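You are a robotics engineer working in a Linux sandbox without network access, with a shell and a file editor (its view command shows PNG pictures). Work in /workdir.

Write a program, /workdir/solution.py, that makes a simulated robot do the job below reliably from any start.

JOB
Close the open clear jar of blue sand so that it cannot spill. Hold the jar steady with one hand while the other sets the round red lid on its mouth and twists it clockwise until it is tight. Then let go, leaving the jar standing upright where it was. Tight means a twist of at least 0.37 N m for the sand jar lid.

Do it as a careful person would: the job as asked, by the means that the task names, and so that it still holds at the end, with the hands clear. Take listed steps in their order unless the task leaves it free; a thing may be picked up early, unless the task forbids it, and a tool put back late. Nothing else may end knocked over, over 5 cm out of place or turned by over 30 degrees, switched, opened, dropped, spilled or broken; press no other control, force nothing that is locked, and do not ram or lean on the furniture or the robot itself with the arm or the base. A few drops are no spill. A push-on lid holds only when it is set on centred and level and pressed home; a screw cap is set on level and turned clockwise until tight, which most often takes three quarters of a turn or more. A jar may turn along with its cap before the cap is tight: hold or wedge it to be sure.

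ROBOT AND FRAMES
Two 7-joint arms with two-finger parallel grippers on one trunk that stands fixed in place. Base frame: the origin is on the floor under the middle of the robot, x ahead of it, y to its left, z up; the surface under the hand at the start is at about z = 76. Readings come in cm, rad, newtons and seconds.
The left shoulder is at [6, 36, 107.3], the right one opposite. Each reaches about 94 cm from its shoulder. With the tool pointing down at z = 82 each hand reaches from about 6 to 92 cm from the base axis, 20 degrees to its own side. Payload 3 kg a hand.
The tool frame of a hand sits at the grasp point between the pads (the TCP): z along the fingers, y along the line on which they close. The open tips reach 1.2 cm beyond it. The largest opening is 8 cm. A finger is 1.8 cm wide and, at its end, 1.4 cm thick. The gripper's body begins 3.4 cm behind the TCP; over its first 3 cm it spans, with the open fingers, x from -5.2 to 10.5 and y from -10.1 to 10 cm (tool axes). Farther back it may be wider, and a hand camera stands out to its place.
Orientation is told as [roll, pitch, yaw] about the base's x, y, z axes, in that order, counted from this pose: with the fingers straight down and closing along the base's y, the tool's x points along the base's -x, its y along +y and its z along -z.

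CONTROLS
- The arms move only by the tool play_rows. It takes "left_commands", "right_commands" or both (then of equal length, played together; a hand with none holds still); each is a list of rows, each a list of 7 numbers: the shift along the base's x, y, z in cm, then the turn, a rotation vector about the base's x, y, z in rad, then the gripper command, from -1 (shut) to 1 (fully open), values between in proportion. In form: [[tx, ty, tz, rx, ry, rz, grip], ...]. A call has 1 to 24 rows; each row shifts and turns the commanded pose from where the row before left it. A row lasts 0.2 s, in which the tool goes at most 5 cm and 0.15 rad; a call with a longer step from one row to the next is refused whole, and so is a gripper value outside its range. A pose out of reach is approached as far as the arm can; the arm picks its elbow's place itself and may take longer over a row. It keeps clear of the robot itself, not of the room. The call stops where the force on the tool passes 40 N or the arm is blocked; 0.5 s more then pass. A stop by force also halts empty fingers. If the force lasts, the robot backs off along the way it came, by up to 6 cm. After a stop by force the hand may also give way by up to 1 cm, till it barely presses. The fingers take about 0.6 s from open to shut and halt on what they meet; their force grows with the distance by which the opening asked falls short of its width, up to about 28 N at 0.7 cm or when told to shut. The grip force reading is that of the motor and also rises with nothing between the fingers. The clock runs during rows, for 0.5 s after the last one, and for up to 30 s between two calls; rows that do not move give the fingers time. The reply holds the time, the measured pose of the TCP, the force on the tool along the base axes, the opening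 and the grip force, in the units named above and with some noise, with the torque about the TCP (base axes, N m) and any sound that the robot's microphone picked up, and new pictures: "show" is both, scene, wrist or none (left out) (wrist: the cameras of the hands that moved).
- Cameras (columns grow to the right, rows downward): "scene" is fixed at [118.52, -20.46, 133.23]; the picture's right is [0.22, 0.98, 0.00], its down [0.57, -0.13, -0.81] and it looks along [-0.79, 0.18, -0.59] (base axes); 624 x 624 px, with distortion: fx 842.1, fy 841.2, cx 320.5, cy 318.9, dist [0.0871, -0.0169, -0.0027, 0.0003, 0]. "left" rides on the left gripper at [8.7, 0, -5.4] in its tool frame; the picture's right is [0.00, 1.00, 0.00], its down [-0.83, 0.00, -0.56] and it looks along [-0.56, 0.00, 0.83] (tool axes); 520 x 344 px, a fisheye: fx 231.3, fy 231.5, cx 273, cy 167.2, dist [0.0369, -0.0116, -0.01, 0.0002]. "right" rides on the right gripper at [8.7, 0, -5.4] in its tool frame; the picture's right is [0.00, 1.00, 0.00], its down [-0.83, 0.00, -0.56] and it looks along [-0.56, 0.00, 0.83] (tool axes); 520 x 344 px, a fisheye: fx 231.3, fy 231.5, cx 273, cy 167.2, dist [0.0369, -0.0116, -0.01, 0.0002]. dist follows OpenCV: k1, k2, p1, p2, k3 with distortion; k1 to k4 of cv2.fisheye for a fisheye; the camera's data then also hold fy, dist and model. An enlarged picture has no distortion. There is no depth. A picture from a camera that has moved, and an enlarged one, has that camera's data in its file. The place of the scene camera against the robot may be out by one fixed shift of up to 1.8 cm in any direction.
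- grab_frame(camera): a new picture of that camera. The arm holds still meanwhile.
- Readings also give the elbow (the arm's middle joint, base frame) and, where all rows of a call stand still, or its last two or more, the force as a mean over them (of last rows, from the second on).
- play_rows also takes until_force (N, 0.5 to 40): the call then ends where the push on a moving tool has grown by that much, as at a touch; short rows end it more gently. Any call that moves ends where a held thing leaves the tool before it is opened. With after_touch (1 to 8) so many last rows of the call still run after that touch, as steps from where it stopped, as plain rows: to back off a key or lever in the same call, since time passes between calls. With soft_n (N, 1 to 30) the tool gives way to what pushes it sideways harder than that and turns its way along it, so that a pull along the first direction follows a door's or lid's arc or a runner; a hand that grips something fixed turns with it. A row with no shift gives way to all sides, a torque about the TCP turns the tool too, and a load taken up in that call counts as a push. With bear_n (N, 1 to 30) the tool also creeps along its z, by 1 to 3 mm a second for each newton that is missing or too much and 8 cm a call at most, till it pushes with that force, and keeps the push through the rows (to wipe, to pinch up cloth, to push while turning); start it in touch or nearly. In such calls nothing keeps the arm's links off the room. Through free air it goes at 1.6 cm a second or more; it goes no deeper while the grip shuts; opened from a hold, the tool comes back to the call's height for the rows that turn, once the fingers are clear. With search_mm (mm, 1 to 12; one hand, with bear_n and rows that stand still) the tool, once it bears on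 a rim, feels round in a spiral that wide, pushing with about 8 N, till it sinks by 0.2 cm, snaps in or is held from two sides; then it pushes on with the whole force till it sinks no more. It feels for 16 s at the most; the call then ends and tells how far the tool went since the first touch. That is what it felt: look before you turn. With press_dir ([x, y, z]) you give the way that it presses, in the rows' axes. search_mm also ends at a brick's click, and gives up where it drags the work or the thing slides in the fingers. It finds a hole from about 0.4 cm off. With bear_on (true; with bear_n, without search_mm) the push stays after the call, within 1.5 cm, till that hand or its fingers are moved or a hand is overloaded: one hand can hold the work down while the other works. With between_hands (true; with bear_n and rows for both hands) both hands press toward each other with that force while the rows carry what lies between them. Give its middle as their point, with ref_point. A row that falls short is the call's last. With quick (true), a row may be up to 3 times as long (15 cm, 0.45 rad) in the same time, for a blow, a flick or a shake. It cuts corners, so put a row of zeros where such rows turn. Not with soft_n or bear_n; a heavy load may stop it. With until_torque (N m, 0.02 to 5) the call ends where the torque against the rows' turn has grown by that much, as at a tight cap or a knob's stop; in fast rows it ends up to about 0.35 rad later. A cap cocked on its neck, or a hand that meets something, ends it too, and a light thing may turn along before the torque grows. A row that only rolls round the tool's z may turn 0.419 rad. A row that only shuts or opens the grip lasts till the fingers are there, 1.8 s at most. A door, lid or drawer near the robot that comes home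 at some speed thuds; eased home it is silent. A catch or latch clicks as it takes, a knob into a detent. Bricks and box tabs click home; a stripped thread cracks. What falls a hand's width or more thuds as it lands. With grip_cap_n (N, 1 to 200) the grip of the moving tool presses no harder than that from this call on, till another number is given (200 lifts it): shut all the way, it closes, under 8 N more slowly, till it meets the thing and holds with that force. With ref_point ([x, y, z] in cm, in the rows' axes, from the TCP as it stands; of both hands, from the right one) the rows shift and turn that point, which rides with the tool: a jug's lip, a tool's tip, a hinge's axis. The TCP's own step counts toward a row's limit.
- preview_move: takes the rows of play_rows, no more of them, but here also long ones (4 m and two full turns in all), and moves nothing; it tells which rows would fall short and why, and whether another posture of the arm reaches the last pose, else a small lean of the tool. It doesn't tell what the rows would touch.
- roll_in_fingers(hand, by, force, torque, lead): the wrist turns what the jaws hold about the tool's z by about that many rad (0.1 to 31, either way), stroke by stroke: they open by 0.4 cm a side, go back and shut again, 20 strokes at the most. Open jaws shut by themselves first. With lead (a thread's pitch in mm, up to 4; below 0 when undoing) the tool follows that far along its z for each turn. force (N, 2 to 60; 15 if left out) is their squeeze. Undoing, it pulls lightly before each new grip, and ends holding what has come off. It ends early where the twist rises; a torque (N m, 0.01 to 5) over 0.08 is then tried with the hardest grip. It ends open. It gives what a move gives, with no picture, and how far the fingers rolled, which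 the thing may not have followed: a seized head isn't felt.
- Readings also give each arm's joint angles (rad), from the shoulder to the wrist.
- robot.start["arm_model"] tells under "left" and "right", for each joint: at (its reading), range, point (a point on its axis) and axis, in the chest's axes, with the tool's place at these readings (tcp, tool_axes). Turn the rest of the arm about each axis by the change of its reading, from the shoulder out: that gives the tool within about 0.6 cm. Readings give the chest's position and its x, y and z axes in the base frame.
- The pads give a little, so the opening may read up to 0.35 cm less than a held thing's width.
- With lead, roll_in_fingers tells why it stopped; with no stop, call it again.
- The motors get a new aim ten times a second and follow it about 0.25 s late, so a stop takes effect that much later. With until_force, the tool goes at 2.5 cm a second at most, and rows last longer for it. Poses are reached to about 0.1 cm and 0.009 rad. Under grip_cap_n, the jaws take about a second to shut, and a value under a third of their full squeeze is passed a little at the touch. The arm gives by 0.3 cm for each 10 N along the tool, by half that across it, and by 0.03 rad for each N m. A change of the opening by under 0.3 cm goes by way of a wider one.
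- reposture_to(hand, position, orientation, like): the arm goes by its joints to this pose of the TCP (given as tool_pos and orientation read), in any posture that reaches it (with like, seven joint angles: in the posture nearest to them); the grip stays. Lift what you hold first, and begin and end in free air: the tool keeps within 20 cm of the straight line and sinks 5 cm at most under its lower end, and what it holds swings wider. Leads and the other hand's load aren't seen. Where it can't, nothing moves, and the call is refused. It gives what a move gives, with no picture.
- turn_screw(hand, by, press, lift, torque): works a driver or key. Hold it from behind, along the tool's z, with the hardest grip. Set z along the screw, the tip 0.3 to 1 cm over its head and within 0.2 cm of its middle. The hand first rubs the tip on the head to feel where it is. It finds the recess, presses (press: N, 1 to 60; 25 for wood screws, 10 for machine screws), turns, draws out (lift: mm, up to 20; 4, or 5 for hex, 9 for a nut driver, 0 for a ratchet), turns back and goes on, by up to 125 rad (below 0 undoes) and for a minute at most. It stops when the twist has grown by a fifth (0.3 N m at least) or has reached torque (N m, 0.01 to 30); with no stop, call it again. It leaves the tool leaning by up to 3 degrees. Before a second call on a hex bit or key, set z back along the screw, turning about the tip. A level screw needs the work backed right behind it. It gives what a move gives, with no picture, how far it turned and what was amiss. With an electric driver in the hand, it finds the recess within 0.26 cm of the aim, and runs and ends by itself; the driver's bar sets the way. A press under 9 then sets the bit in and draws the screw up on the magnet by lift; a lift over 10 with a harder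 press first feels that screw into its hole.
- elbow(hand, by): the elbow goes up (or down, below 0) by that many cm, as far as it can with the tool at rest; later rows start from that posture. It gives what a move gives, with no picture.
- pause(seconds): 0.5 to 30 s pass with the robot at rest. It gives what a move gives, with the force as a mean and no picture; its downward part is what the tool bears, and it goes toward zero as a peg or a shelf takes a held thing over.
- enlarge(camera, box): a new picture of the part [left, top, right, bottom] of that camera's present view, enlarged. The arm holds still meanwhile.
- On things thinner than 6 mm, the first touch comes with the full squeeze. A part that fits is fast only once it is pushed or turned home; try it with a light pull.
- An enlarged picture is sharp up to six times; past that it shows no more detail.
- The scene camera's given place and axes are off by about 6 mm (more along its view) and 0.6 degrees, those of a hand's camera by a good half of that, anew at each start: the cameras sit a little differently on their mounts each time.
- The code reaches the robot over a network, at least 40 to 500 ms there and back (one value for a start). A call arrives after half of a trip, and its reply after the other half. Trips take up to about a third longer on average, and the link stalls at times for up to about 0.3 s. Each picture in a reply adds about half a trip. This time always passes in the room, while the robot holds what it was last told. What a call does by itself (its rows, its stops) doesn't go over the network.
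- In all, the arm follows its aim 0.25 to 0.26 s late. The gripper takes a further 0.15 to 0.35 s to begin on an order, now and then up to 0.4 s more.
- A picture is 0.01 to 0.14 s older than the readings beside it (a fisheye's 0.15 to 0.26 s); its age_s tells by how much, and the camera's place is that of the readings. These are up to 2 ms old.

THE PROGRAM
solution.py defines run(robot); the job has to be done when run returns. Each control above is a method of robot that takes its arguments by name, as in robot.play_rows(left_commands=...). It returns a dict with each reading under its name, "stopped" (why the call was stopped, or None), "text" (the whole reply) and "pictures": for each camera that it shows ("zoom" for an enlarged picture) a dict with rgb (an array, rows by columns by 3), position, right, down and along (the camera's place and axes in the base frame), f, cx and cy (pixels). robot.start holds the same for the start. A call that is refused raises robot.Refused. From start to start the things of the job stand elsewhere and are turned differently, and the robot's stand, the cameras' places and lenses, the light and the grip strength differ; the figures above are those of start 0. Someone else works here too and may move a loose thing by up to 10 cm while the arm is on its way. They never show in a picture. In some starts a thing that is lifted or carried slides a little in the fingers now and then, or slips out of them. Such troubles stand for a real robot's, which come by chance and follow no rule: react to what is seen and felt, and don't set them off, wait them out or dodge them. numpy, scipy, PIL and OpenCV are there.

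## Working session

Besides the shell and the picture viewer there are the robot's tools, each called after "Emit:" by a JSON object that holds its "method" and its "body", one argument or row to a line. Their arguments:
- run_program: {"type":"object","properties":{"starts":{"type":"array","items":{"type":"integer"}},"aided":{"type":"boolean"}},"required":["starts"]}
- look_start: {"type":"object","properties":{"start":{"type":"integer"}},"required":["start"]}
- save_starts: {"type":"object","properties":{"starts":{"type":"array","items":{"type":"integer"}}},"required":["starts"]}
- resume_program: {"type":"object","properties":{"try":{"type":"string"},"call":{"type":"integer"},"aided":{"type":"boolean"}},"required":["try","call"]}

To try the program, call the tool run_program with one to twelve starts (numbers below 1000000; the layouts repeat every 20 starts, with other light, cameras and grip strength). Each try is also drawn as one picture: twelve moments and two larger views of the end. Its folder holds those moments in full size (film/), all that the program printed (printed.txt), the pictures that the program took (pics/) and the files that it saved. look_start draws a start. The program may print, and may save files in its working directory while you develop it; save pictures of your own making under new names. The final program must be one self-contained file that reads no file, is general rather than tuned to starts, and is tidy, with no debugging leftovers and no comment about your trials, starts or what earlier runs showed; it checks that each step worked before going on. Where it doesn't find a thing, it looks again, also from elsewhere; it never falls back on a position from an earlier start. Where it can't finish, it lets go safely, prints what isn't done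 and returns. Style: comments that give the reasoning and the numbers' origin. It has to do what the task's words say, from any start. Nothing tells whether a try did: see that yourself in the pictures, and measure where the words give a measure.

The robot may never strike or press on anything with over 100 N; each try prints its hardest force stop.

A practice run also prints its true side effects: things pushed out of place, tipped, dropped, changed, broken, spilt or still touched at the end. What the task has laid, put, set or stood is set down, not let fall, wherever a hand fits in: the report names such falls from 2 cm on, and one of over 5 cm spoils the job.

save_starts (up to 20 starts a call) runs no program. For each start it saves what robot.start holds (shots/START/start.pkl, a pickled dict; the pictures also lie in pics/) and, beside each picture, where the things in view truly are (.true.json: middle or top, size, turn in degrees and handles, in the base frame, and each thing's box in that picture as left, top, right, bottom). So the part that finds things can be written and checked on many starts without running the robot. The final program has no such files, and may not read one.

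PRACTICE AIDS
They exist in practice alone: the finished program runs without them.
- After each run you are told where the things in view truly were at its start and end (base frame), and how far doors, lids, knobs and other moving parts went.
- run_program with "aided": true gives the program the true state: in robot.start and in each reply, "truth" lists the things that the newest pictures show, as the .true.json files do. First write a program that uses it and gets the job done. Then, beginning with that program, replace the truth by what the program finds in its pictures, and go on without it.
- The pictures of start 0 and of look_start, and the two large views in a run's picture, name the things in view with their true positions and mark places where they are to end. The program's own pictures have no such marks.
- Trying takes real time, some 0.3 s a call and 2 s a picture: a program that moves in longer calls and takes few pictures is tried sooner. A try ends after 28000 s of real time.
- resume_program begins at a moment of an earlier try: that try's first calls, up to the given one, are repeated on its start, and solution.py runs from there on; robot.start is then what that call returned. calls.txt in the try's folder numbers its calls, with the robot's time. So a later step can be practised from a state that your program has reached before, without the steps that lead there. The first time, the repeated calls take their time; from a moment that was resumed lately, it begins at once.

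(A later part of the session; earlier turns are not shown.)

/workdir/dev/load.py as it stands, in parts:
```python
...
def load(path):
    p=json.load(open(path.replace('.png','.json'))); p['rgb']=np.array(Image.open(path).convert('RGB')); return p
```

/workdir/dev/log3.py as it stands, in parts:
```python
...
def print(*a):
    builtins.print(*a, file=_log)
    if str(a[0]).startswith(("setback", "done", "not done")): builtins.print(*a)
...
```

```bash
cd /workdir && grep -h "^LID" runs/019_start6{3,4,5,6,7,9}/log.txt runs/019_start7{5,7}/log.txt | sed -E 's/.*(L\[[^]]*\])y-?[0-9]+(t[0-9]+) (J\[[^]]*\]).*/\1 \2 \3/; s/LID t=[0-9]+ None//' | uniq | head -60; grep -n -B3 -A3 "40 N\|passed\|blocked" runs/019_start65/log.txt | sed -E 's/ +/ /g' | cut -c1-260
```

```text
L[65.0, 5.0, 76.7] t0 J[68.5, -13.0, 81.4]
L[65.1, 3.4, 76.7] t180 J[66.4, -8.4, 81.4]
L[68.9, -14.8, 76.7] t180 J[64.1, -6.2, 81.4]
L[68.9, -14.8, 76.7] t180 J[62.7, -0.4, 81.4]
L[70.0, 5.0, 76.7] t0 J[74.1, -23.0, 81.4]
L[64.0, 14.3, 76.7] t180 J[66.3, -8.2, 81.4]
L[85.1, -18.9, 76.7] t180 J[63.8, -6.0, 81.4]
L[70.0, 5.0, 76.7] t0 J[61.0, -10.0, 81.4]
L[67.4, 17.7, 76.7] t0 J[61.0, -10.0, 81.4]
L[63.6, 6.0, 76.7] t0 J[61.0, -10.0, 81.4]
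L[63.7, 13.7, 76.7] t0 J[61.0, -10.0, 81.4]
L[63.9, 13.8, 76.7] t0 J[61.0, -10.0, 81.4]
L[65.0, 5.0, 76.7] t0 J[75.7, -7.1, 81.4]
L[59.3, 18.3, 76.7] t0 J[69.2, -4.0, 81.4]
L[65.0, 0.0, 76.7] t0 J[72.8, -22.2, 81.4]
L[64.8, 6.9, 76.7] t180 J[66.0, -8.9, 81.4]
L[78.5, -22.1, 76.7] t180 J[63.4, -6.3, 81.4]
L[65.0, 5.0, 76.7] t0 J[80.6, -25.9, 81.4]
L[60.4, 16.1, 76.7] t0 J[80.6, -25.9, 81.4]
L[41.1, -35.2, 3.7] t90 J[66.7, -7.3, 81.4]
 J[66.7, -7.3, 81.4]y171t0
L[41.1, -35.2, 3.7] t90 J[66.7, -7.3, 81.4]
 J[66.7, -7.3, 81.4]y171t0
L[41.1, -35.2, 3.7] t90 J[66.7, -7.3, 81.4]
 J[66.7, -7.3, 81.4]y171t0
L[41.1, -35.2, 3.7] t90 J[66.7, -7.3, 81.4]
 J[66.7, -7.3, 81.4]y171t0
L[41.1, -35.2, 3.7] t90 J[66.7, -7.3, 81.4]
 J[66.7, -7.3, 81.4]y171t0
L[41.1, -35.2, 3.7] t90 J[66.7, -7.3, 81.4]
 J[66.7, -7.3, 81.4]y171t0
L[41.1, -35.2, 3.7] t90 J[66.7, -7.3, 81.4]
 J[66.7, -7.3, 81.4]y171t0
L[41.1, -35.2, 3.7] t90 J[66.7, -7.3, 81.4]
 J[66.7, -7.3, 81.4]y171t0
L[41.1, -35.2, 3.7] t90 J[66.7, -7.3, 81.4]
 J[66.7, -7.3, 81.4]y171t0
L[41.1, -35.2, 3.7] t90 J[66.7, -7.3, 81.4]
 J[66.7, -7.3, 81.4]y171t0
L[41.1, -35.2, 3.7] t90 J[66.7, -7.3, 81.4]
L[65.0, 10.0, 76.7] t0 J[56.7, -5.0, 81.4]
L[59.6, 18.9, 76.7] t0 J[56.7, -5.0, 81.4]
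L[75.0, 10.0, 76.7] t0 J[83.6, -2.5, 81.4]
L[68.4, 19.6, 76.7] t0 J[83.6, -2.5, 81.4]
L[70.0, 14.3, 76.7] t0 J[70.8, -1.2, 81.4]
200- . t=175.0 l p=[63.88 13.55 79.94] F=[-0.12 -0.18 -0.15] M=[-0.02 -0.02 0.04] oM=0.0 w=7.98 g=0.0 q=[ 0.3 0.63 0.07 1.93 -0.08 0.59 0.43] 
201-FIT t=175 [63.97 13.79 76.68] err [ 0.07 -0.01 -0.02] inhand [-0.03 0.2 3.26] tilt [-0.19 0.35] w 7.98 L[63.9, 13.8, 76.7]y-72t0 J[61.0, -10.0, 81.4]y-90t0
202- . t=176.1 l p=[63.91 13.79 79.91] F=[1.2 0.7 0.3] M=[ 0. -0.01 0.01] oM=0.01 w=7.98 g=0.0 q=[ 0.29 0.63 0.07 1.93 -0.08 0.59 0.42] 
203: . t=178.9 l p=[63.86 13.8 77.24] F=[-0.1 0.5 0.6] M=[-0.01 0.02 0.03] oM=0.0 w=7.98 g=0.0 q=[ 0.29 0.68 0.07 1.92 -0.09 0.55 0.42] stopped in row 12 (left hand): the force on the tool passed its limit at 40 N (the readings are from after the stop); the co
204: . t=180.0 l p=[63.93 13.75 77.48] F=[0.4 0.4 0.4] M=[-0.03 0.01 0.01] oM=0.04 w=7.98 g=0.0 q=[ 0.29 0.68 0.07 1.92 -0.08 0.55 0.42] ['stops so far: 1, the hardest at 40 N']
205: . t=181.7 l p=[63.93 13.76 77.4 ] F=[-0.27 -0.09 0.04] M=[0.01 0.01 0.03] oM=0.01 w=7.32 g=34.8 q=[ 0.29 0.68 0.07 1.92 -0.08 0.55 0.42] ['stops so far: 1, the hardest at 40 N']
206: . t=182.5 l p=[63.93 13.76 77.4 ] F=[ 0.16 0.04 -0.16] M=[-0.02 0.04 -0.02] oM=0.01 w=7.32 g=35.4 q=[ 0.29 0.68 0.07 1.92 -0.08 0.55 0.42] ['stops so far: 1, the hardest at 40 N']
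207-FIT t=182 [63.98 13.78 76.76] err [ 0.08 -0.02 -0.04] inhand [ 0.04 -0.01 0.63] tilt [-0.4 0.19] w 7.32 L[63.9, 13.8, 76.8]y-72t0 J[61.0, -10.0, 81.4]y-90t0
208: . t=184.0 l p=[63.94 13.77 79.37] F=[-0.2 0. -0.2] M=[ 0.01 0.01 -0.01] oM=-0.02 w=7.32 g=34.9 q=[ 0.29 0.64 0.07 1.93 -0.08 0.58 0.42] ['stops so far: 1, the hardest at 40 N']
209: . t=186.0 l p=[63.93 13.74 91.98] F=[0.3 0.1 0.1] M=[ 0.02 0.03 -0.01] oM=0.03 w=7.32 g=35.0 q=[ 0.28 0.4 0.09 1.94 -0.05 0.81 0.4 ] ['stops so far: 1, the hardest at 40 N']
210: . t=187.2 l p=[63.89 19.76 92.14] F=[-0.3 0.6 -1.1] M=[ 0.03 -0.03 -0.04] oM=-0.03 w=7.32 g=34.7 q=[ 0.2 0.35 0.07 2.02 -0.03 0.78 0.3 ] ['stops so far: 1, the hardest at 40 N']
211: . t=188.1 l p=[63.9 19.88 92.08] F=[ 0.03 0.01 -0.15] M=[ 0.01 0.02 -0.02] oM=-0.02 w=7.32 g=35.0 q=[ 0.2 0.35 0.07 2.02 -0.03 0.78 0.3 ] ['stops so far: 1, the hardest at 40 N']
212-FIT t=188 [63.92 19.88 91.46] err [ 0.12 -0.02 0.06] inhand [ 0.04 -0.01 0.63] tilt [-0.22 0.28] w 7.32 L[63.8, 19.9, 91.4]y-72t0 J[61.0, -10.0, 81.4]y-90t0
213-== hold_jar t=188
214-== approach_jar t=188
215: . t=192.5 r p=[ 53.9 -21.35 96. ] F=[ 0.4 -0.1 -1.1] M=[ 0.02 -0.02 -0.04] oM=-0.03 w=8.01 g=0.0 q=[-0.01 0.14 -0.01 2.63 2.1 1.36 0.32] ['stops so far: 1, the hardest at 40 N']
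216: . t=193.5 r p=[ 53.9 -21.38 96.02] F=[-0.01 -0.16 -0.15] M=[-0.01 0.01 0. ] oM=-0.02 w=8.01 g=0.2 q=[-0.01 0.14 -0.01 2.63 2.1 1.36 0.32] ['stops so far: 1, the hardest at 40 N']
217-SAND t=194 (array([60.85, -9.97]), array([-0.15, 0.03]))
218-JAR t=194 [ 60.79 -10.05] [-0.21 -0.05] L[63.8, 19.9, 91.4]y-72t0 J[61.0, -10.0, 81.4]y-90t0
219: . t=197.0 r p=[ 54.02 -20.27 89.03] F=[ 0.4 -0.5 1.2] M=[ 0.02 0.01 -0.02] oM=0.02 w=8.01 g=0.2 q=[-0.01 0.37 0. 2.56 2.14 1.44 0.18] ['stops so far: 1, the hardest at 40 N']
220: . t=197.8 r p=[ 54.02 -20.27 89.05] F=[-0.05 0.2 0.13] M=[ 0.01 -0.01 -0.02] oM=0.02 w=8.01 g=0.0 q=[-0.01 0.37 0. 2.56 2.14 1.44 0.18] ['stops so far: 1, the hardest at 40 N']
221-SAND t=198 (array([60.92, -9.97]), array([-0.08, 0.03]))
222-JAR t=198 [ 60.82 -10.09] [-0.18 -0.09] L[63.8, 19.9, 91.4]y-72t0 J[61.0, -10.0, 81.4]y-90t0
223: . t=201.5 r p=[ 54.5 -19.48 81.67] F=[ 0.3 -0.4 0.2] M=[ 0. 0.03 -0.02] oM=0.0 w=8.01 g=0.0 q=[-0.02 0.62 0.01 2.44 2.15 1.5 0.07] ['stops so far: 1, the hardest at 40 N']
224: . t=202.3 r p=[ 54.51 -19.49 81.68] F=[ 0.07 -0.06 0.08] M=[0. 0.01 0.03] oM=-0.01 w=8.01 g=0.1 q=[-0.02 0.61 0.01 2.44 2.15 1.5 0.07] ['stops so far: 1, the hardest at 40 N']
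225-SAND t=202 (array([60.93, -9.94]), array([-0.07, 0.06]))
226-JAR t=202 [ 60.79 -10.12] [-0.21 -0.12] L[63.8, 19.9, 91.4]y-72t0 J[61.0, -10.0, 81.4]y-90t0
227: . t=205.0 r p=[ 56.96 -15.8 81.62] F=[0.1 0.1 0.1] M=[0. 0.02 0.04] oM=0.02 w=8.01 g=0.1 q=[0.03 0.64 0.06 2.36 2.23 1.44 0.08] ['stops so far: 1, the hardest at 40 N']
228: . t=205.8 r p=[ 56.97 -15.82 81.64] F=[-0.02 -0.01 0.33] M=[ 0.02 0. -0.02] oM=0.04 w=8.01 g=0.1 q=[0.03 0.64 0.06 2.36 2.23 1.44 0.08] ['stops so far: 1, the hardest at 40 N']
229-SAND t=206 (array([60.92, -9.93]), array([-0.08, 0.07]))
230-JAR t=206 [ 60.86 -10.03] [-0.14 -0.03] L[63.8, 19.9, 91.4]y-72t0 J[61.0, -10.0, 81.4]y-90t0
231: . t=206.7 r p=[ 57.08 -15.76 81.55] F=[-0.9 -0.6 0.7] M=[0.03 0.02 0.02] oM=-0.01 w=8.01 g=0.1 q=[0.03 0.65 0.06 2.35 2.23 1.44 0.08] ['stops so far: 1, the hardest at 40 N']
232: . t=207.7 r p=[ 57.36 -15.52 81.68] F=[-0.2 -0.5 0.6] M=[ 0.02 -0.02 0.01] oM=0.01 w=8.01 g=0.0 q=[0.03 0.65 0.07 2.35 2.24 1.43 0.09] ['stops so far: 1, the hardest at 40 N']
233: . t=210.7 r p=[ 60.72 -10.59 81.55] F=[-0.2 0.1 0.1] M=[-0.01 0. 0.01] oM=0.0 w=8.01 g=0.2 q=[0.1 0.7 0.1 2.22 2.32 1.35 0.12] ['stops so far: 1, the hardest at 40 N']
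234-== grip_jar t=211
235: . t=212.4 r p=[ 60.71 -10.57 81.56] F=[-0.13 -0.09 -0.15] M=[ 0.03 -0.02 -0.02] oM=0.02 w=7.52 g=34.8 q=[0.1 0.7 0.1 2.22 2.33 1.35 0.11] ['stops so far: 1, the hardest at 40 N']
236: . t=213.3 r p=[ 60.71 -10.57 81.56] F=[-0.27 0.06 0.27] M=[0. 0. 0.03] oM=0.01 w=7.52 g=34.6 q=[0.1 0.7 0.1 2.22 2.33 1.35 0.11] ['stops so far: 1, the hardest at 40 N']
237-MOUTH t=213 [61.03 -9.99 86.8 ] [-0.07 0.11 -0. ] inhand [5.22 0.07 0.53] L[63.8, 19.9, 91.4]y-73t0 J[61.1, -10.1, 81.4]y-90t0
238-== bring_jar_in_reach t=213
239-== bring_lid_over_mouth t=213
240: . t=214.3 l p=[63.9 19.88 92.08] F=[0.09 0.06 0.07] M=[-0.03 -0.02 -0.03] oM=-0.02 w=7.32 g=34.8 q=[ 0.2 0.35 0.07 2.02 -0.03 0.78 0.3 ] ['stops so far: 1, the hardest at 40 N']
241-FIT t=214 [63.92 19.88 91.46] err [ 0.12 -0.02 0.06] inhand [ 0.04 -0.01 0.63] tilt [-0.24 0.29] w 7.32 L[63.8, 19.9, 91.4]y-73t0 J[61.1, -10.1, 81.4]y-90t0
242: . t=217.2 l p=[61.11 -9.95 91.82] F=[ 0.5 0.9 -0.8] M=[-0.05 0.02 0.03] oM=0.02 w=7.32 g=34.7 q=[ 0.64 0.68 0.07 1.47 -0.06 0.99 1.25] ['stops so far: 1, the hardest at 40 N']
243: . t=219.1 l p=[ 61.06 -10.02 88.93] F=[ 0.3 0.7 -0.4] M=[-0.04 0.02 -0.01] oM=0.03 w=7.32 g=34.7 q=[ 0.64 0.72 0.07 1.48 -0.06 0.94 1.26] ['stops so far: 1, the hardest at 40 N']
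244-== seat_lid t=219
245: . t=219.8 r p=[ 60.71 -10.58 81.56] F=[ 0.19 -0.18 -0.09] M=[-0.01 0. 0. ] oM=0.03 w=7.52 g=34.4 q=[0.1 0.7 0.1 2.22 2.33 1.35 0.11] ['stops so far: 1, the hardest at 40 N']
246-FIT t=220 [ 60.98 -10.02 88.33] err [-0.02 -0.02 0.03] inhand [0.14 0.06 0.58] tilt [-0.53 -0.78] w 7.32 L[61.0, -10.0, 88.3]y-42t0 J[61.1, -10.1, 81.4]y-90t0
247: . t=221.0 l p=[ 61.08 -10.02 88.76] F=[-0.4 -0.5 -0.4] M=[-0.02 0.03 -0.02] oM=-0.01 w=7.32 g=34.6 q=[ 0.64 0.72 0.07 1.48 -0.06 0.94 1.26] ['stops so far: 1, the hardest at 40 N']
248: . t=221.8 l p=[ 61.19 -10.01 88.67] F=[-0.1 -1.4 -0.8] M=[-0.04 -0.03 0.02] oM=-0.04 w=7.32 g=34.9 q=[ 0.65 0.73 0.07 1.48 -0.07 0.94 1.26] ['stops so far: 1, the hardest at 40 N']
249: . t=222.6 l p=[61.09 -9.96 88.77] F=[-0.2 0.6 -0.7] M=[-0.01 0.01 -0.01] oM=0.02 w=7.32 g=35.0 q=[ 0.65 0.72 0.07 1.48 -0.07 0.94 1.26] ['stops so far: 1, the hardest at 40 N']
250: . t=225.1 l p=[ 61.09 -10.03 87.42] F=[ 0.3 -0.4 -0.3] M=[-0.05 -0.08 0.03] oM=-0.04 w=7.32 g=35.1 q=[ 0.65 0.74 0.07 1.48 -0.07 0.92 1.26] stopped in row 10 (left hand): the force on the tool changed by as much as was asked; the commanded pose now lies o
251: . t=226.0 r p=[ 60.71 -10.56 81.57] F=[-0.1 -0.06 0.46] M=[-0.29 0.05 -0.08] oM=0.1 w=7.52 g=35.1 q=[0.1 0.7 0.1 2.22 2.33 1.35 0.12] ['stops so far: 1, the hardest at 40 N']
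252-FIT t=226 [61.02 -9.99 86.78] err [-0.08 0.01 0.08] inhand [0.1 0.09 0.65] tilt [-0.29 -0.77] w 7.32 L[61.1, -10.0, 86.7]y-43t0 J[61.1, -10.0, 81.4]y-90t0
253-== twist_lid t=226
254-== regrip_lid t=226 [61.02 -9.99 87.48]
255: . t=227.1 l p=[61.12 -9.98 87.42] F=[-0.19 -0.23 -0.38] M=[-0.02 -0.02 -0.01] oM=0.01 w=8.02 g=0.1 q=[ 0.65 0.74 0.06 1.48 -0.07 0.91 1.26] ['stops so far: 1, the hardest at 40 N']
256: . t=227.9 l p=[60.88 -9.97 87.5 ] F=[-0.5 -0.4 0.1] M=[0. 0.01 0.07] oM=0.02 w=8.02 g=0.2 q=[ 0.65 0.74 0.06 1.49 -0.07 0.91 1.26] ['stops so far: 1, the hardest at 40 N']
257: . t=229.2 l p=[ 60.96 -10.03 87.41] F=[0. 0.9 0.3] M=[ 0.04 -0.03 0. ] oM=-0.05 w=8.02 g=0.0 q=[0.53 0.81 0.16 1.38 0.09 1.06 1.13] ['stops so far: 1, the hardest at 40 N']
258: . t=231.0 l p=[60.94 -9.94 87.37] F=[ 0. 0.2 -0.7] M=[0. 0.02 0. ] oM=0.01 w=8.02 g=0.1 q=[0.61 0.71 0.06 1.56 0.24 0.81 1.73] ['stops so far: 1, the hardest at 40 N']
259: . t=231.8 r p=[ 60.72 -10.56 81.56] F=[-0.4 -0.1 -0.33] M=[-0.01 -0.04 -0.02] oM=-0.01 w=7.52 g=34.7 q=[0.1 0.7 0.1 2.22 2.33 1.35 0.12] ['stops so far: 1, the hardest at 40 N']
260-FIT t=232 [61.01 -9.99 86.77] err [-0.09 0.01 0.07] inhand [-0.12 -0.03 0.64] tilt [-0.23 -0.69] w 8.02 L[61.1, -10.0, 86.7]y-43t0 J[61.1, -10.0, 81.4]y-90t0
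261: . t=233.6 l p=[60.98 -9.97 87.41] F=[ 1.8 -0.31 0.01] M=[-0.02 0. -0.01] oM=0.02 w=7.37 g=35.2 q=[0.61 0.71 0.06 1.56 0.24 0.81 1.73] ['stops so far: 1, the hardest at 40 N']
262: . t=235.2 l p=[ 60.99 -10.01 87.41] F=[ 3.59 -0.08 -0.1 ] M=[-0.02 -0.02 0.07] oM=-0.01 w=7.37 g=34.6 q=[0.58 0.74 0.09 1.51 0.2 0.89 1.53] ['stops so far: 1, the hardest at 40 N']
263: . t=236.9 l p=[ 61.04 -10. 87.39] F=[ 1.46 0.21 -0.08] M=[0.05 0.04 0.05] oM=-0.02 w=7.37 g=35.3 q=[0.55 0.77 0.13 1.45 0.15 0.97 1.34] ['stops so far: 1, the hardest at 40 N']
264: . t=238.5 l p=[ 61.05 -10.02 87.38] F=[ 1.35 -0.33 -0.02] M=[-0.07 0. 0.01] oM=-0.07 w=7.37 g=35.1 q=[0.53 0.8 0.16 1.38 0.1 1.04 1.15] ['stops so far: 1, the hardest at 40 N']
265: . t=240.1 l p=[ 61.07 -10.03 87.36] F=[0.45 0.48 2.42] M=[0.01 0.01 0.01] oM=-0.07 w=7.37 g=34.5 q=[0.52 0.83 0.18 1.32 0.05 1.12 0.96] ['stops so far: 1, the hardest at 40 N']
266-== regrip_lid t=240 [61.16 -9.99 87.46]
267: . t=241.3 l p=[ 61.08 -10.03 87.23] F=[0.35 0.03 1.14] M=[ 0. -0.01 -0.05] oM=0.01 w=7.97 g=0.1 q=[0.52 0.84 0.18 1.32 0.05 1.12 0.96] ['stops so far: 1, the hardest at 40 N']
268: . t=242.3 l p=[ 61.01 -10.02 87.5 ] F=[ 0.4 0. -0.4] M=[ 0.03 0.01 -0.02] oM=0.01 w=7.97 g=0.0 q=[0.52 0.83 0.18 1.32 0.05 1.12 0.96] ['stops so far: 1, the hardest at 40 N']
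269: . t=243.2 l p=[ 61.01 -10.01 87.48] F=[ 0. -0.2 0. ] M=[ 0.02 -0.03 0. ] oM=-0.04 w=7.97 g=0.2 q=[0.52 0.83 0.18 1.32 0.05 1.12 0.96] ['stops so far: 1, the hardest at 40 N']
270: . t=245.2 l p=[61.07 -9.89 87.56] F=[ 1.3 0.1 -0.4] M=[-0.07 0. 0. ] oM=0.01 w=7.97 g=0.0 q=[0.62 0.71 0.05 1.56 0.24 0.82 1.73] ['stops so far: 1, the hardest at 40 N']
271: . t=246.0 r p=[ 60.7 -10.57 81.55] F=[-0.18 -0.01 0.13] M=[-0.04 0.02 0. ] oM=0.03 w=7.52 g=35.2 q=[0.1 0.7 0.1 2.22 2.33 1.35 0.12] ['stops so far: 1, the hardest at 40 N']
272-FIT t=246 [61.01 -9.99 86.72] err [-0.09 0.01 0.02] inhand [-0.11 0.07 0.87] tilt [-0.24 -0.7 ] w 7.97 L[61.1, -10.0, 86.7]y-94t0 J[61.1, -10.0, 81.4]y-90t0
273: . t=247.8 l p=[61.07 -9.94 87.58] F=[ 0.37 -0.09 0.1 ] M=[ 0. -0.01 -0.02] oM=-0.02 w=7.36 g=34.9 q=[0.61 0.71 0.05 1.55 0.24 0.82 1.72] ['stops so far: 1, the hardest at 40 N']
274: . t=249.4 l p=[61.12 -9.95 87.56] F=[-0.1 0.53 2.29] M=[0.01 0. 0.07] oM=-0.12 w=7.36 g=34.9 q=[0.58 0.74 0.09 1.5 0.2 0.9 1.53] ['stops so far: 1, the hardest at 40 N']
275: . t=251.0 l p=[61.11 -9.93 87.54] F=[ 0.34 -0.84 0.31] M=[-0.01 0. 0.05] oM=-0.02 w=7.36 g=35.4 q=[0.55 0.77 0.13 1.44 0.16 0.97 1.34] ['stops so far: 1, the hardest at 40 N']
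276: . t=252.7 l p=[ 61.1 -10.02 87.55] F=[2.08 0.5 0.16] M=[-0.04 0.02 0.06] oM=-0.05 w=7.36 g=35.1 q=[0.54 0.8 0.15 1.38 0.11 1.05 1.15] ['stops so far: 1, the hardest at 40 N']
277: . t=254.3 l p=[61.14 -9.99 87.53] F=[ 0.75 -0.23 0.02] M=[0. 0.01 0.07] oM=-0.03 w=7.36 g=35.0 q=[0.53 0.83 0.18 1.32 0.05 1.12 0.96] ['stops so far: 1, the hardest at 40 N']
278-== regrip_lid t=254 [61.22 -9.99 87.45]
279: . t=255.5 l p=[ 61.14 -10. 87.53] F=[ 0.43 0.03 -0.07] M=[ 0.01 -0.01 0. ] oM=0.01 w=8.01 g=0.1 q=[0.53 0.83 0.18 1.32 0.05 1.12 0.96] ['stops so far: 1, the hardest at 40 N']
280: . t=256.3 l p=[ 61.13 -10.01 87.42] F=[-0.2 -0.4 0.2] M=[-0.01 -0.03 -0.03] oM=-0.01 w=8.01 g=0.1 q=[0.53 0.83 0.18 1.32 0.05 1.12 0.96] ['stops so far: 1, the hardest at 40 N']
281: . t=257.1 l p=[ 61.13 -10.01 87.42] F=[0.6 0.2 0.3] M=[-0.02 0.02 -0.02] oM=0.03 w=8.01 g=0.0 q=[0.53 0.83 0.18 1.32 0.05 1.12 0.96] ['stops so far: 1, the hardest at 40 N']
282: . t=259.2 l p=[ 61.12 -10.01 87.45] F=[ 0.6 -0.3 0.7] M=[ 0.04 0. -0.04] oM=-0.01 w=8.01 g=0.0 q=[0.62 0.72 0.05 1.55 0.24 0.83 1.73] ['stops so far: 1, the hardest at 40 N']
283: . t=260.1 r p=[ 60.7 -10.57 81.55] F=[-0.08 -0.21 -0.2 ] M=[-0.02 -0.01 0.02] oM=0.03 w=7.52 g=34.6 q=[0.1 0.7 0.1 2.22 2.33 1.35 0.12] ['stops so far: 1, the hardest at 40 N']
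284-FIT t=260 [61.01 -9.98 86.66] err [-0.09 0.02 0.06] inhand [-0.14 0.16 0.79] tilt [-0.21 -0.74] w 8.01 L[61.1, -10.0, 86.6]y-145t0 J[61.1, -10.0, 81.4]y-90t0
285: . t=261.9 l p=[ 61.09 -10. 87.44] F=[-0.12 0.27 0.21] M=[ 0. -0.02 0.03] oM=-0.01 w=7.38 g=34.7 q=[0.62 0.72 0.05 1.55 0.24 0.83 1.72] ['stops so far: 1, the hardest at 40 N']
286: . t=263.5 l p=[ 61.11 -10.01 87.43] F=[-0.56 0.12 2.11] M=[0.03 0.06 0.04] oM=-0.06 w=7.38 g=34.4 q=[0.58 0.74 0.09 1.5 0.2 0.9 1.52] ['stops so far: 1, the hardest at 40 N']
287: . t=265.1 l p=[61.11 -9.94 87.43] F=[-1.01 -1.23 -0.08] M=[0.04 0.04 0.02] oM=-0.02 w=7.38 g=35.1 q=[0.56 0.77 0.12 1.44 0.16 0.98 1.34] ['stops so far: 1, the hardest at 40 N']
288: . t=266.7 l p=[61.1 -9.99 87.41] F=[ 0.09 -0.93 -0.11] M=[0. 0.05 0.03] oM=-0.05 w=7.38 g=34.6 q=[0.54 0.8 0.15 1.38 0.11 1.05 1.15] ['stops so far: 1, the hardest at 40 N']
289: . t=268.4 l p=[ 61.1 -10. 87.41] F=[-0.52 -0.39 0.38] M=[0.1 0.05 0.02] oM=-0.07 w=7.38 g=35.7 q=[0.53 0.83 0.17 1.32 0.06 1.12 0.96] ['stops so far: 1, the hardest at 40 N']
290-== regrip_lid t=268 [ 61.18 -10.04 87.43]
291: . t=269.4 l p=[ 61.04 -10.11 87.39] F=[0.09 0.11 0.02] M=[-0.01 0. 0. ] oM=0.0 w=8.0 g=0.1 q=[0.53 0.83 0.17 1.32 0.06 1.12 0.96] ['stops so far: 1, the hardest at 40 N']
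292: . t=270.2 l p=[ 61.22 -10.01 87.51] F=[ 0. -0.5 0. ] M=[-0.02 0. 0. ] oM=0.0 w=8.0 g=0.1 q=[0.53 0.83 0.17 1.31 0.06 1.12 0.96] ['stops so far: 1, the hardest at 40 N']
293: . t=271.0 l p=[ 61.19 -10.01 87.49] F=[-0.7 0.2 0.3] M=[ 0. -0.01 0.02] oM=-0.03 w=8.0 g=0.1 q=[0.53 0.83 0.17 1.32 0.06 1.12 0.96] ['stops so far: 1, the hardest at 40 N']
294: . t=273.1 l p=[61.11 -9.99 87.39] F=[-1. 0.9 -0.3] M=[-0.01 -0.01 0.01] oM=0.01 w=8.0 g=0.1 q=[0.62 0.72 0.04 1.55 0.25 0.82 1.72] ['stops so far: 1, the hardest at 40 N']
295: . t=273.9 r p=[ 60.72 -10.56 81.56] F=[-0.08 0.05 -0.09] M=[-0.05 0.04 -0.01] oM=-0.02 w=7.52 g=35.2 q=[0.1 0.7 0.1 2.22 2.33 1.35 0.12] ['stops so far: 1, the hardest at 40 N']
296-FIT t=274 [61.01 -9.99 86.6 ] err [-0.09 0.01 0. ] inhand [-0.1 0.15 0.8 ] tilt [-0.23 -0.75] w 8.0 L[61.1, -10.0, 86.6]y163t0 J[61.1, -10.0, 81.4]y-90t0
297: . t=275.8 l p=[61.11 -9.96 87.38] F=[-0.15 -0.01 0.21] M=[-0.02 -0.02 0.01] oM=-0.04 w=7.36 g=34.5 q=[0.62 0.72 0.04 1.55 0.25 0.82 1.72] ['stops so far: 1, the hardest at 40 N']
298: . t=277.4 l p=[61.13 -9.93 87.38] F=[-1.19 -1.01 0.52] M=[-0.06 0. 0.05] oM=-0.05 w=7.36 g=34.8 q=[0.59 0.74 0.08 1.5 0.21 0.9 1.52] ['stops so far: 1, the hardest at 40 N']
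299: . t=279.0 l p=[61.15 -9.97 87.37] F=[-1.13 -0.62 -0.16] M=[-0.04 -0.02 0. ] oM=0.0 w=7.36 g=34.7 q=[0.56 0.77 0.12 1.44 0.16 0.97 1.33] ['stops so far: 1, the hardest at 40 N']
300: . t=280.6 l p=[ 61.13 -10. 87.35] F=[-0.46 0.31 -0.16] M=[-0.03 -0.02 0.06] oM=-0.01 w=7.36 g=35.4 q=[0.54 0.8 0.15 1.38 0.11 1.05 1.14] ['stops so far: 1, the hardest at 40 N']
301: . t=282.4 l p=[ 61.14 -10.02 87.34] F=[-0.86 0.3 -0.21] M=[-0.01 0. 0.04] oM=-0.09 w=7.36 g=35.1 q=[0.53 0.84 0.17 1.32 0.06 1.12 0.96] ['stops so far: 1, the hardest at 40 N']
302-== regrip_lid t=282 [ 61.11 -10.06 87.37]
303: . t=283.4 l p=[ 61.15 -10.02 87.34] F=[-0.25 0.09 0.31] M=[ 0.03 -0.03 -0.02] oM=0.02 w=7.98 g=0.0 q=[0.53 0.84 0.17 1.32 0.06 1.12 0.96] ['stops so far: 1, the hardest at 40 N']
304: . t=284.2 l p=[ 61.01 -10.07 87.32] F=[-0.6 0.9 -0.1] M=[0. 0. 0.01] oM=0.0 w=7.98 g=0.1 q=[0.53 0.83 0.17 1.32 0.06 1.12 0.96] ['stops so far: 1, the hardest at 40 N']
305: . t=285.0 l p=[ 61.02 -10.06 87.32] F=[ 0.3 -0.5 -0.2] M=[ 0. -0.01 0.03] oM=0.01 w=7.98 g=0.1 q=[0.53 0.83 0.17 1.32 0.06 1.12 0.96] ['stops so far: 1, the hardest at 40 N']
306: . t=287.1 l p=[ 61.03 -10.04 87.34] F=[-0.7 -0.1 -0.5] M=[ 0.03 -0.02 0.02] oM=0.02 w=7.98 g=0.1 q=[0.63 0.72 0.04 1.55 0.25 0.82 1.72] ['stops so far: 1, the hardest at 40 N']
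307: . t=287.9 r p=[ 60.72 -10.56 81.57] F=[ 0.42 -0.14 -0.04] M=[-0.02 0.01 -0.01] oM=0.01 w=7.52 g=35.0 q=[0.1 0.7 0.1 2.22 2.33 1.35 0.12] ['stops so far: 1, the hardest at 40 N']
308-FIT t=288 [61.01 -9.99 86.54] err [-0.09 0.01 0.04] inhand [-0.2 0.08 0.75] tilt [-0.16 -0.72] w 7.98 L[61.1, -10.0, 86.5]y112t0 J[61.1, -10.0, 81.4]y-90t0
309: . t=289.7 l p=[ 61.04 -10.05 87.32] F=[ 0.35 -0.28 -0.1 ] M=[0. 0.04 0. ] oM=-0.02 w=7.37 g=35.2 q=[0.62 0.72 0.04 1.55 0.25 0.82 1.72] ['stops so far: 1, the hardest at 40 N']
310: . t=291.3 l p=[ 61.05 -10.06 87.3 ] F=[0.41 0.05 0.24] M=[-0.03 -0.02 0.06] oM=-0.08 w=7.37 g=35.6 q=[0.59 0.74 0.08 1.5 0.21 0.9 1.52] ['stops so far: 1, the hardest at 40 N']
311: . t=293.0 l p=[ 61. -10.03 87.29] F=[ 1.93 -0.75 -0.11] M=[0.02 0.01 0.01] oM=-0.04 w=7.37 g=34.8 q=[0.56 0.77 0.12 1.45 0.17 0.97 1.33] ['stops so far: 1, the hardest at 40 N']
312: . t=294.6 l p=[ 61.04 -10.07 87.28] F=[ 1.21 -0.39 0.07] M=[-0.02 0.01 0.12] oM=-0.13 w=7.37 g=35.0 q=[0.55 0.8 0.14 1.38 0.12 1.05 1.15] ['stops so far: 1, the hardest at 40 N']
313: . t=296.2 l p=[ 61.03 -10.06 87.27] F=[ 0.38 -0.23 0. ] M=[-0.09 0.08 0.42] oM=-0.45 w=7.37 g=35.3 q=[0.53 0.83 0.17 1.32 0.07 1.12 0.97] ['stops so far: 1, the hardest at 40 N']
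314-== regrip_lid t=296 [ 61.19 -10.08 87.31]
315: . t=297.5 l p=[ 61.03 -10.07 87.27] F=[-0.12 0.12 -0.04] M=[-0.03 0. 0.01] oM=-0.07 w=7.99 g=0.1 q=[0.53 0.84 0.17 1.32 0.06 1.12 0.95] ['stops so far: 1, the hardest at 40 N']
316: . t=298.3 l p=[ 61.03 -10.07 87.27] F=[-0.4 0. -0.5] M=[-0.05 -0.01 0.02] oM=-0.04 w=7.99 g=0.0 q=[0.53 0.84 0.17 1.32 0.06 1.12 0.95] ['stops so far: 1, the hardest at 40 N']
317: . t=299.1 l p=[ 61.08 -10.09 87.31] F=[ 0.9 -0.5 0.4] M=[ 0.02 -0.01 -0.02] oM=-0.04 w=7.99 g=0.1 q=[0.53 0.84 0.17 1.31 0.06 1.13 0.95] ['stops so far: 1, the hardest at 40 N']
318: . t=301.1 l p=[ 61.21 -10.12 87.39] F=[ 0.1 -0.3 0.9] M=[ 0.03 -0.03 -0.04] oM=-0.01 w=7.99 g=0.1 q=[0.6 0.72 0.07 1.55 0.23 0.82 1.73] ['stops so far: 1, the hardest at 40 N']
319: . t=301.9 r p=[ 60.72 -10.56 81.57] F=[ 0.09 -0.06 -0.17] M=[0.03 0.01 0.02] oM=-0.05 w=7.52 g=35.7 q=[0.1 0.7 0.1 2.22 2.33 1.35 0.12] ['stops so far: 1, the hardest at 40 N']
320-FIT t=302 [61. -9.98 86.49] err [-0.1 0.02 -0.01] inhand [-0.15 0.3 0.89] tilt [-0.16 -0.62] w 7.99 L[61.1, -10.0, 86.5]y62t0 J[61.1, -10.0, 81.4]y-90t0
321: . t=303.8 l p=[ 61.16 -10.04 87.35] F=[-1.66 0.93 0.71] M=[ 0.01 0.05 -0.01] oM=-0.03 w=7.36 g=35.2 q=[0.6 0.72 0.07 1.54 0.23 0.83 1.73] ['stops so far: 1, the hardest at 40 N']
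322: . t=305.0 l p=[ 61.13 -10.01 87.34] F=[-1.69 0.8 0.12] M=[0.13 0.12 0.42] oM=-0.48 w=7.36 g=35.0 q=[0.6 0.72 0.07 1.54 0.23 0.83 1.72] ['stops so far: 1, the hardest at 40 N']
323: . t=306.2 l p=[ 61.12 -10. 87.34] F=[-2.15 0.51 0.23] M=[0.14 0.1 0.5 ] oM=-0.51 w=7.36 g=35.1 q=[0.59 0.72 0.08 1.54 0.22 0.84 1.69] ['stops so far: 1, the hardest at 40 N']
324: . t=307.4 l p=[ 61.11 -10.05 87.36] F=[-0.19 2.08 -0.23] M=[0.02 0.08 0.55] oM=-0.55 w=7.36 g=35.1 q=[0.59 0.73 0.08 1.53 0.21 0.85 1.67] ['stops so far: 1, the hardest at 40 N']
325: . t=308.6 l p=[ 61.11 -10.05 87.36] F=[-0.27 1.12 0.23] M=[0.13 0.05 0.59] oM=-0.58 w=7.36 g=35.0 q=[0.59 0.73 0.09 1.52 0.21 0.86 1.64] ['stops so far: 1, the hardest at 40 N']
326: . t=309.9 l p=[ 61.12 -10.05 87.37] F=[-0.25 0.41 0.07] M=[-0.01 -0.03 0.01] oM=-0.01 w=8.01 g=0.1 q=[0.58 0.73 0.09 1.52 0.21 0.86 1.62] ['stops so far: 1, the hardest at 40 N']
327: . t=310.8 r p=[ 60.71 -10.55 81.57] F=[-0.33 0.42 0.1 ] M=[-0.01 0. 0.01] oM=0.0 w=7.52 g=35.7 q=[0.1 0.7 0.1 2.22 2.33 1.35 0.12] ['stops so far: 1, the hardest at 40 N']
328-FIT t=311 [61. -9.97 86.48] err [-0.1 0.03 -0.02] inhand [-0.18 0.18 0.87] tilt [-0.14 -0.65] w 8.01 L[61.1, -10.0, 86.5]y57t0 J[61.1, -10.0, 81.4]y-90t0
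329-== leave_lid t=311
330: . t=312.6 l p=[ 61.08 -10. 96.06] F=[-0.5 -0.7 -0.2] M=[-0.02 0.01 0. ] oM=-0.02 w=8.01 g=0.2 q=[0.58 0.61 0.08 1.49 0.2 1.01 1.66] ['stops so far: 1, the hardest at 40 N']
331: . t=316.1 l p=[64.14 19.95 96.08] F=[-0.7 -0.6 0. ] M=[ 0. -0.01 -0.01] oM=-0.05 w=8.01 g=0.1 q=[ 0.21 0.29 0.07 1.98 -0.03 0.87 0.29] ['stops so far: 1, the hardest at 40 N']
332-== return_jar t=316
333-== leave_jar t=316
334: . t=317.4 r p=[ 60.72 -10.54 81.57] F=[-0.1 0.18 -0.02] M=[0.01 0. 0.02] oM=0.03 w=7.99 g=0.1 q=[0.1 0.7 0.1 2.22 2.33 1.35 0.12] ['stops so far: 1, the hardest at 40 N']
335: . t=320.2 r p=[ 54.64 -19.49 81.62] F=[ 0.1 -0.9 0. ] M=[ 0. 0. -0.01] oM=-0.03 w=7.99 g=0.0 q=[-0.02 0.62 0.01 2.44 2.15 1.5 0.07] ['stops so far: 1, the hardest at 40 N']
336: . t=321.0 r p=[ 54.64 -19.46 81.61] F=[ 0.08 0.14 -0.19] M=[ 0.01 0.01 -0.02] oM=0.03 w=7.99 g=0.0 q=[-0.02 0.62 0.01 2.44 2.15 1.5 0.07] ['stops so far: 1, the hardest at 40 N']
337-FIT t=321 [61.08 -9.85 86.43] err [-0.02 0.15 -0.07] inhand [ 3.12 -29.83 9.56] tilt [-0.41 -1.06] w 8.01 L[61.1, -10.0, 86.5]y57t0 J[61.1, -10.0, 81.4]y-90t0
338: . t=323.3 r p=[ 54.79 -19.45 95.98] F=[ 0.7 0.1 -0.3] M=[-0.03 -0.01 -0.02] oM=0.01 w=7.99 g=0.1 q=[-0.02 0.15 0.05 2.6 2.15 1.33 0.31] ['stops so far: 1, the hardest at 40 N']
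339: . t=327.5 r p=[ 52.26 -27.96 95.94] F=[-0.7 1. -0.3] M=[-0.03 0. -0.01] oM=-0.02 w=7.99 g=0.0 q=[ 0.1 -0.07 0.07 2.47 0.02 0.74 0.15] ['stops so far: 1, the hardest at 40 N']
340-done: the lid is tight at 0.58 N m and the jar stands where it was
```

```bash
cd /workdir && python3 - <<'E'
import pickle,numpy as np
st=pickle.load(open('shots/0/start.pkl','rb'))
for h in('left','right'):
    m=st['arm_model'][h]; print(h,m['range'][6],np.dot(m['axis'][6],m['tool_axes'][2]))
E
grep -A9 "^setback: the lid has left" runs/019_start69/log.txt | sed -E 's/ F=.*w=/ w=/; s/ g=.*//' | cut -c1-100; ls runs/019_start69/film; ls runs/019_start69/pics/*.png | xargs -n1 basename | sed -n 20,32p | tr '\n' ' '
```

```text
left [-3.64774, 2.07694] -1.00000001
right [-3.64774, 2.07694] 1.0
setback: the lid has left the fingers
== clear_hands t=111
== leave_lid t=111
  . t=113.0 l p=[66.15 -4.42 91.98] w=7.98
  . t=114.3 l p=[66.13 -4.41 96.01] w=7.98
  . t=116.9 l p=[59.05 20.05 95.98] w=7.98
== leave_jar t=117
  . t=118.3 r p=[66.58 -7.79 81.56] w=8.0
  . t=121.5 r p=[ 60.45 -16.91  81.57] w=8.0
  . t=123.9 r p=[ 60.35 -16.85  95.87] w=8.0
00_0s.png
01_39s.png
02_62s.png
03_99s.png
04_138s.png
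05_170s.png
06_234s.png
07_279s.png
08_365s.png
09_467s.png
10_505s.png
11_568s.png
072_right.png 086_left.png 087_right.png 088_scene.png 090_left.png 094_right.png 097_left.png 101_right.png 105_left.png 108_right.png 113_left.png 114_right.png 115_scene.png 
```

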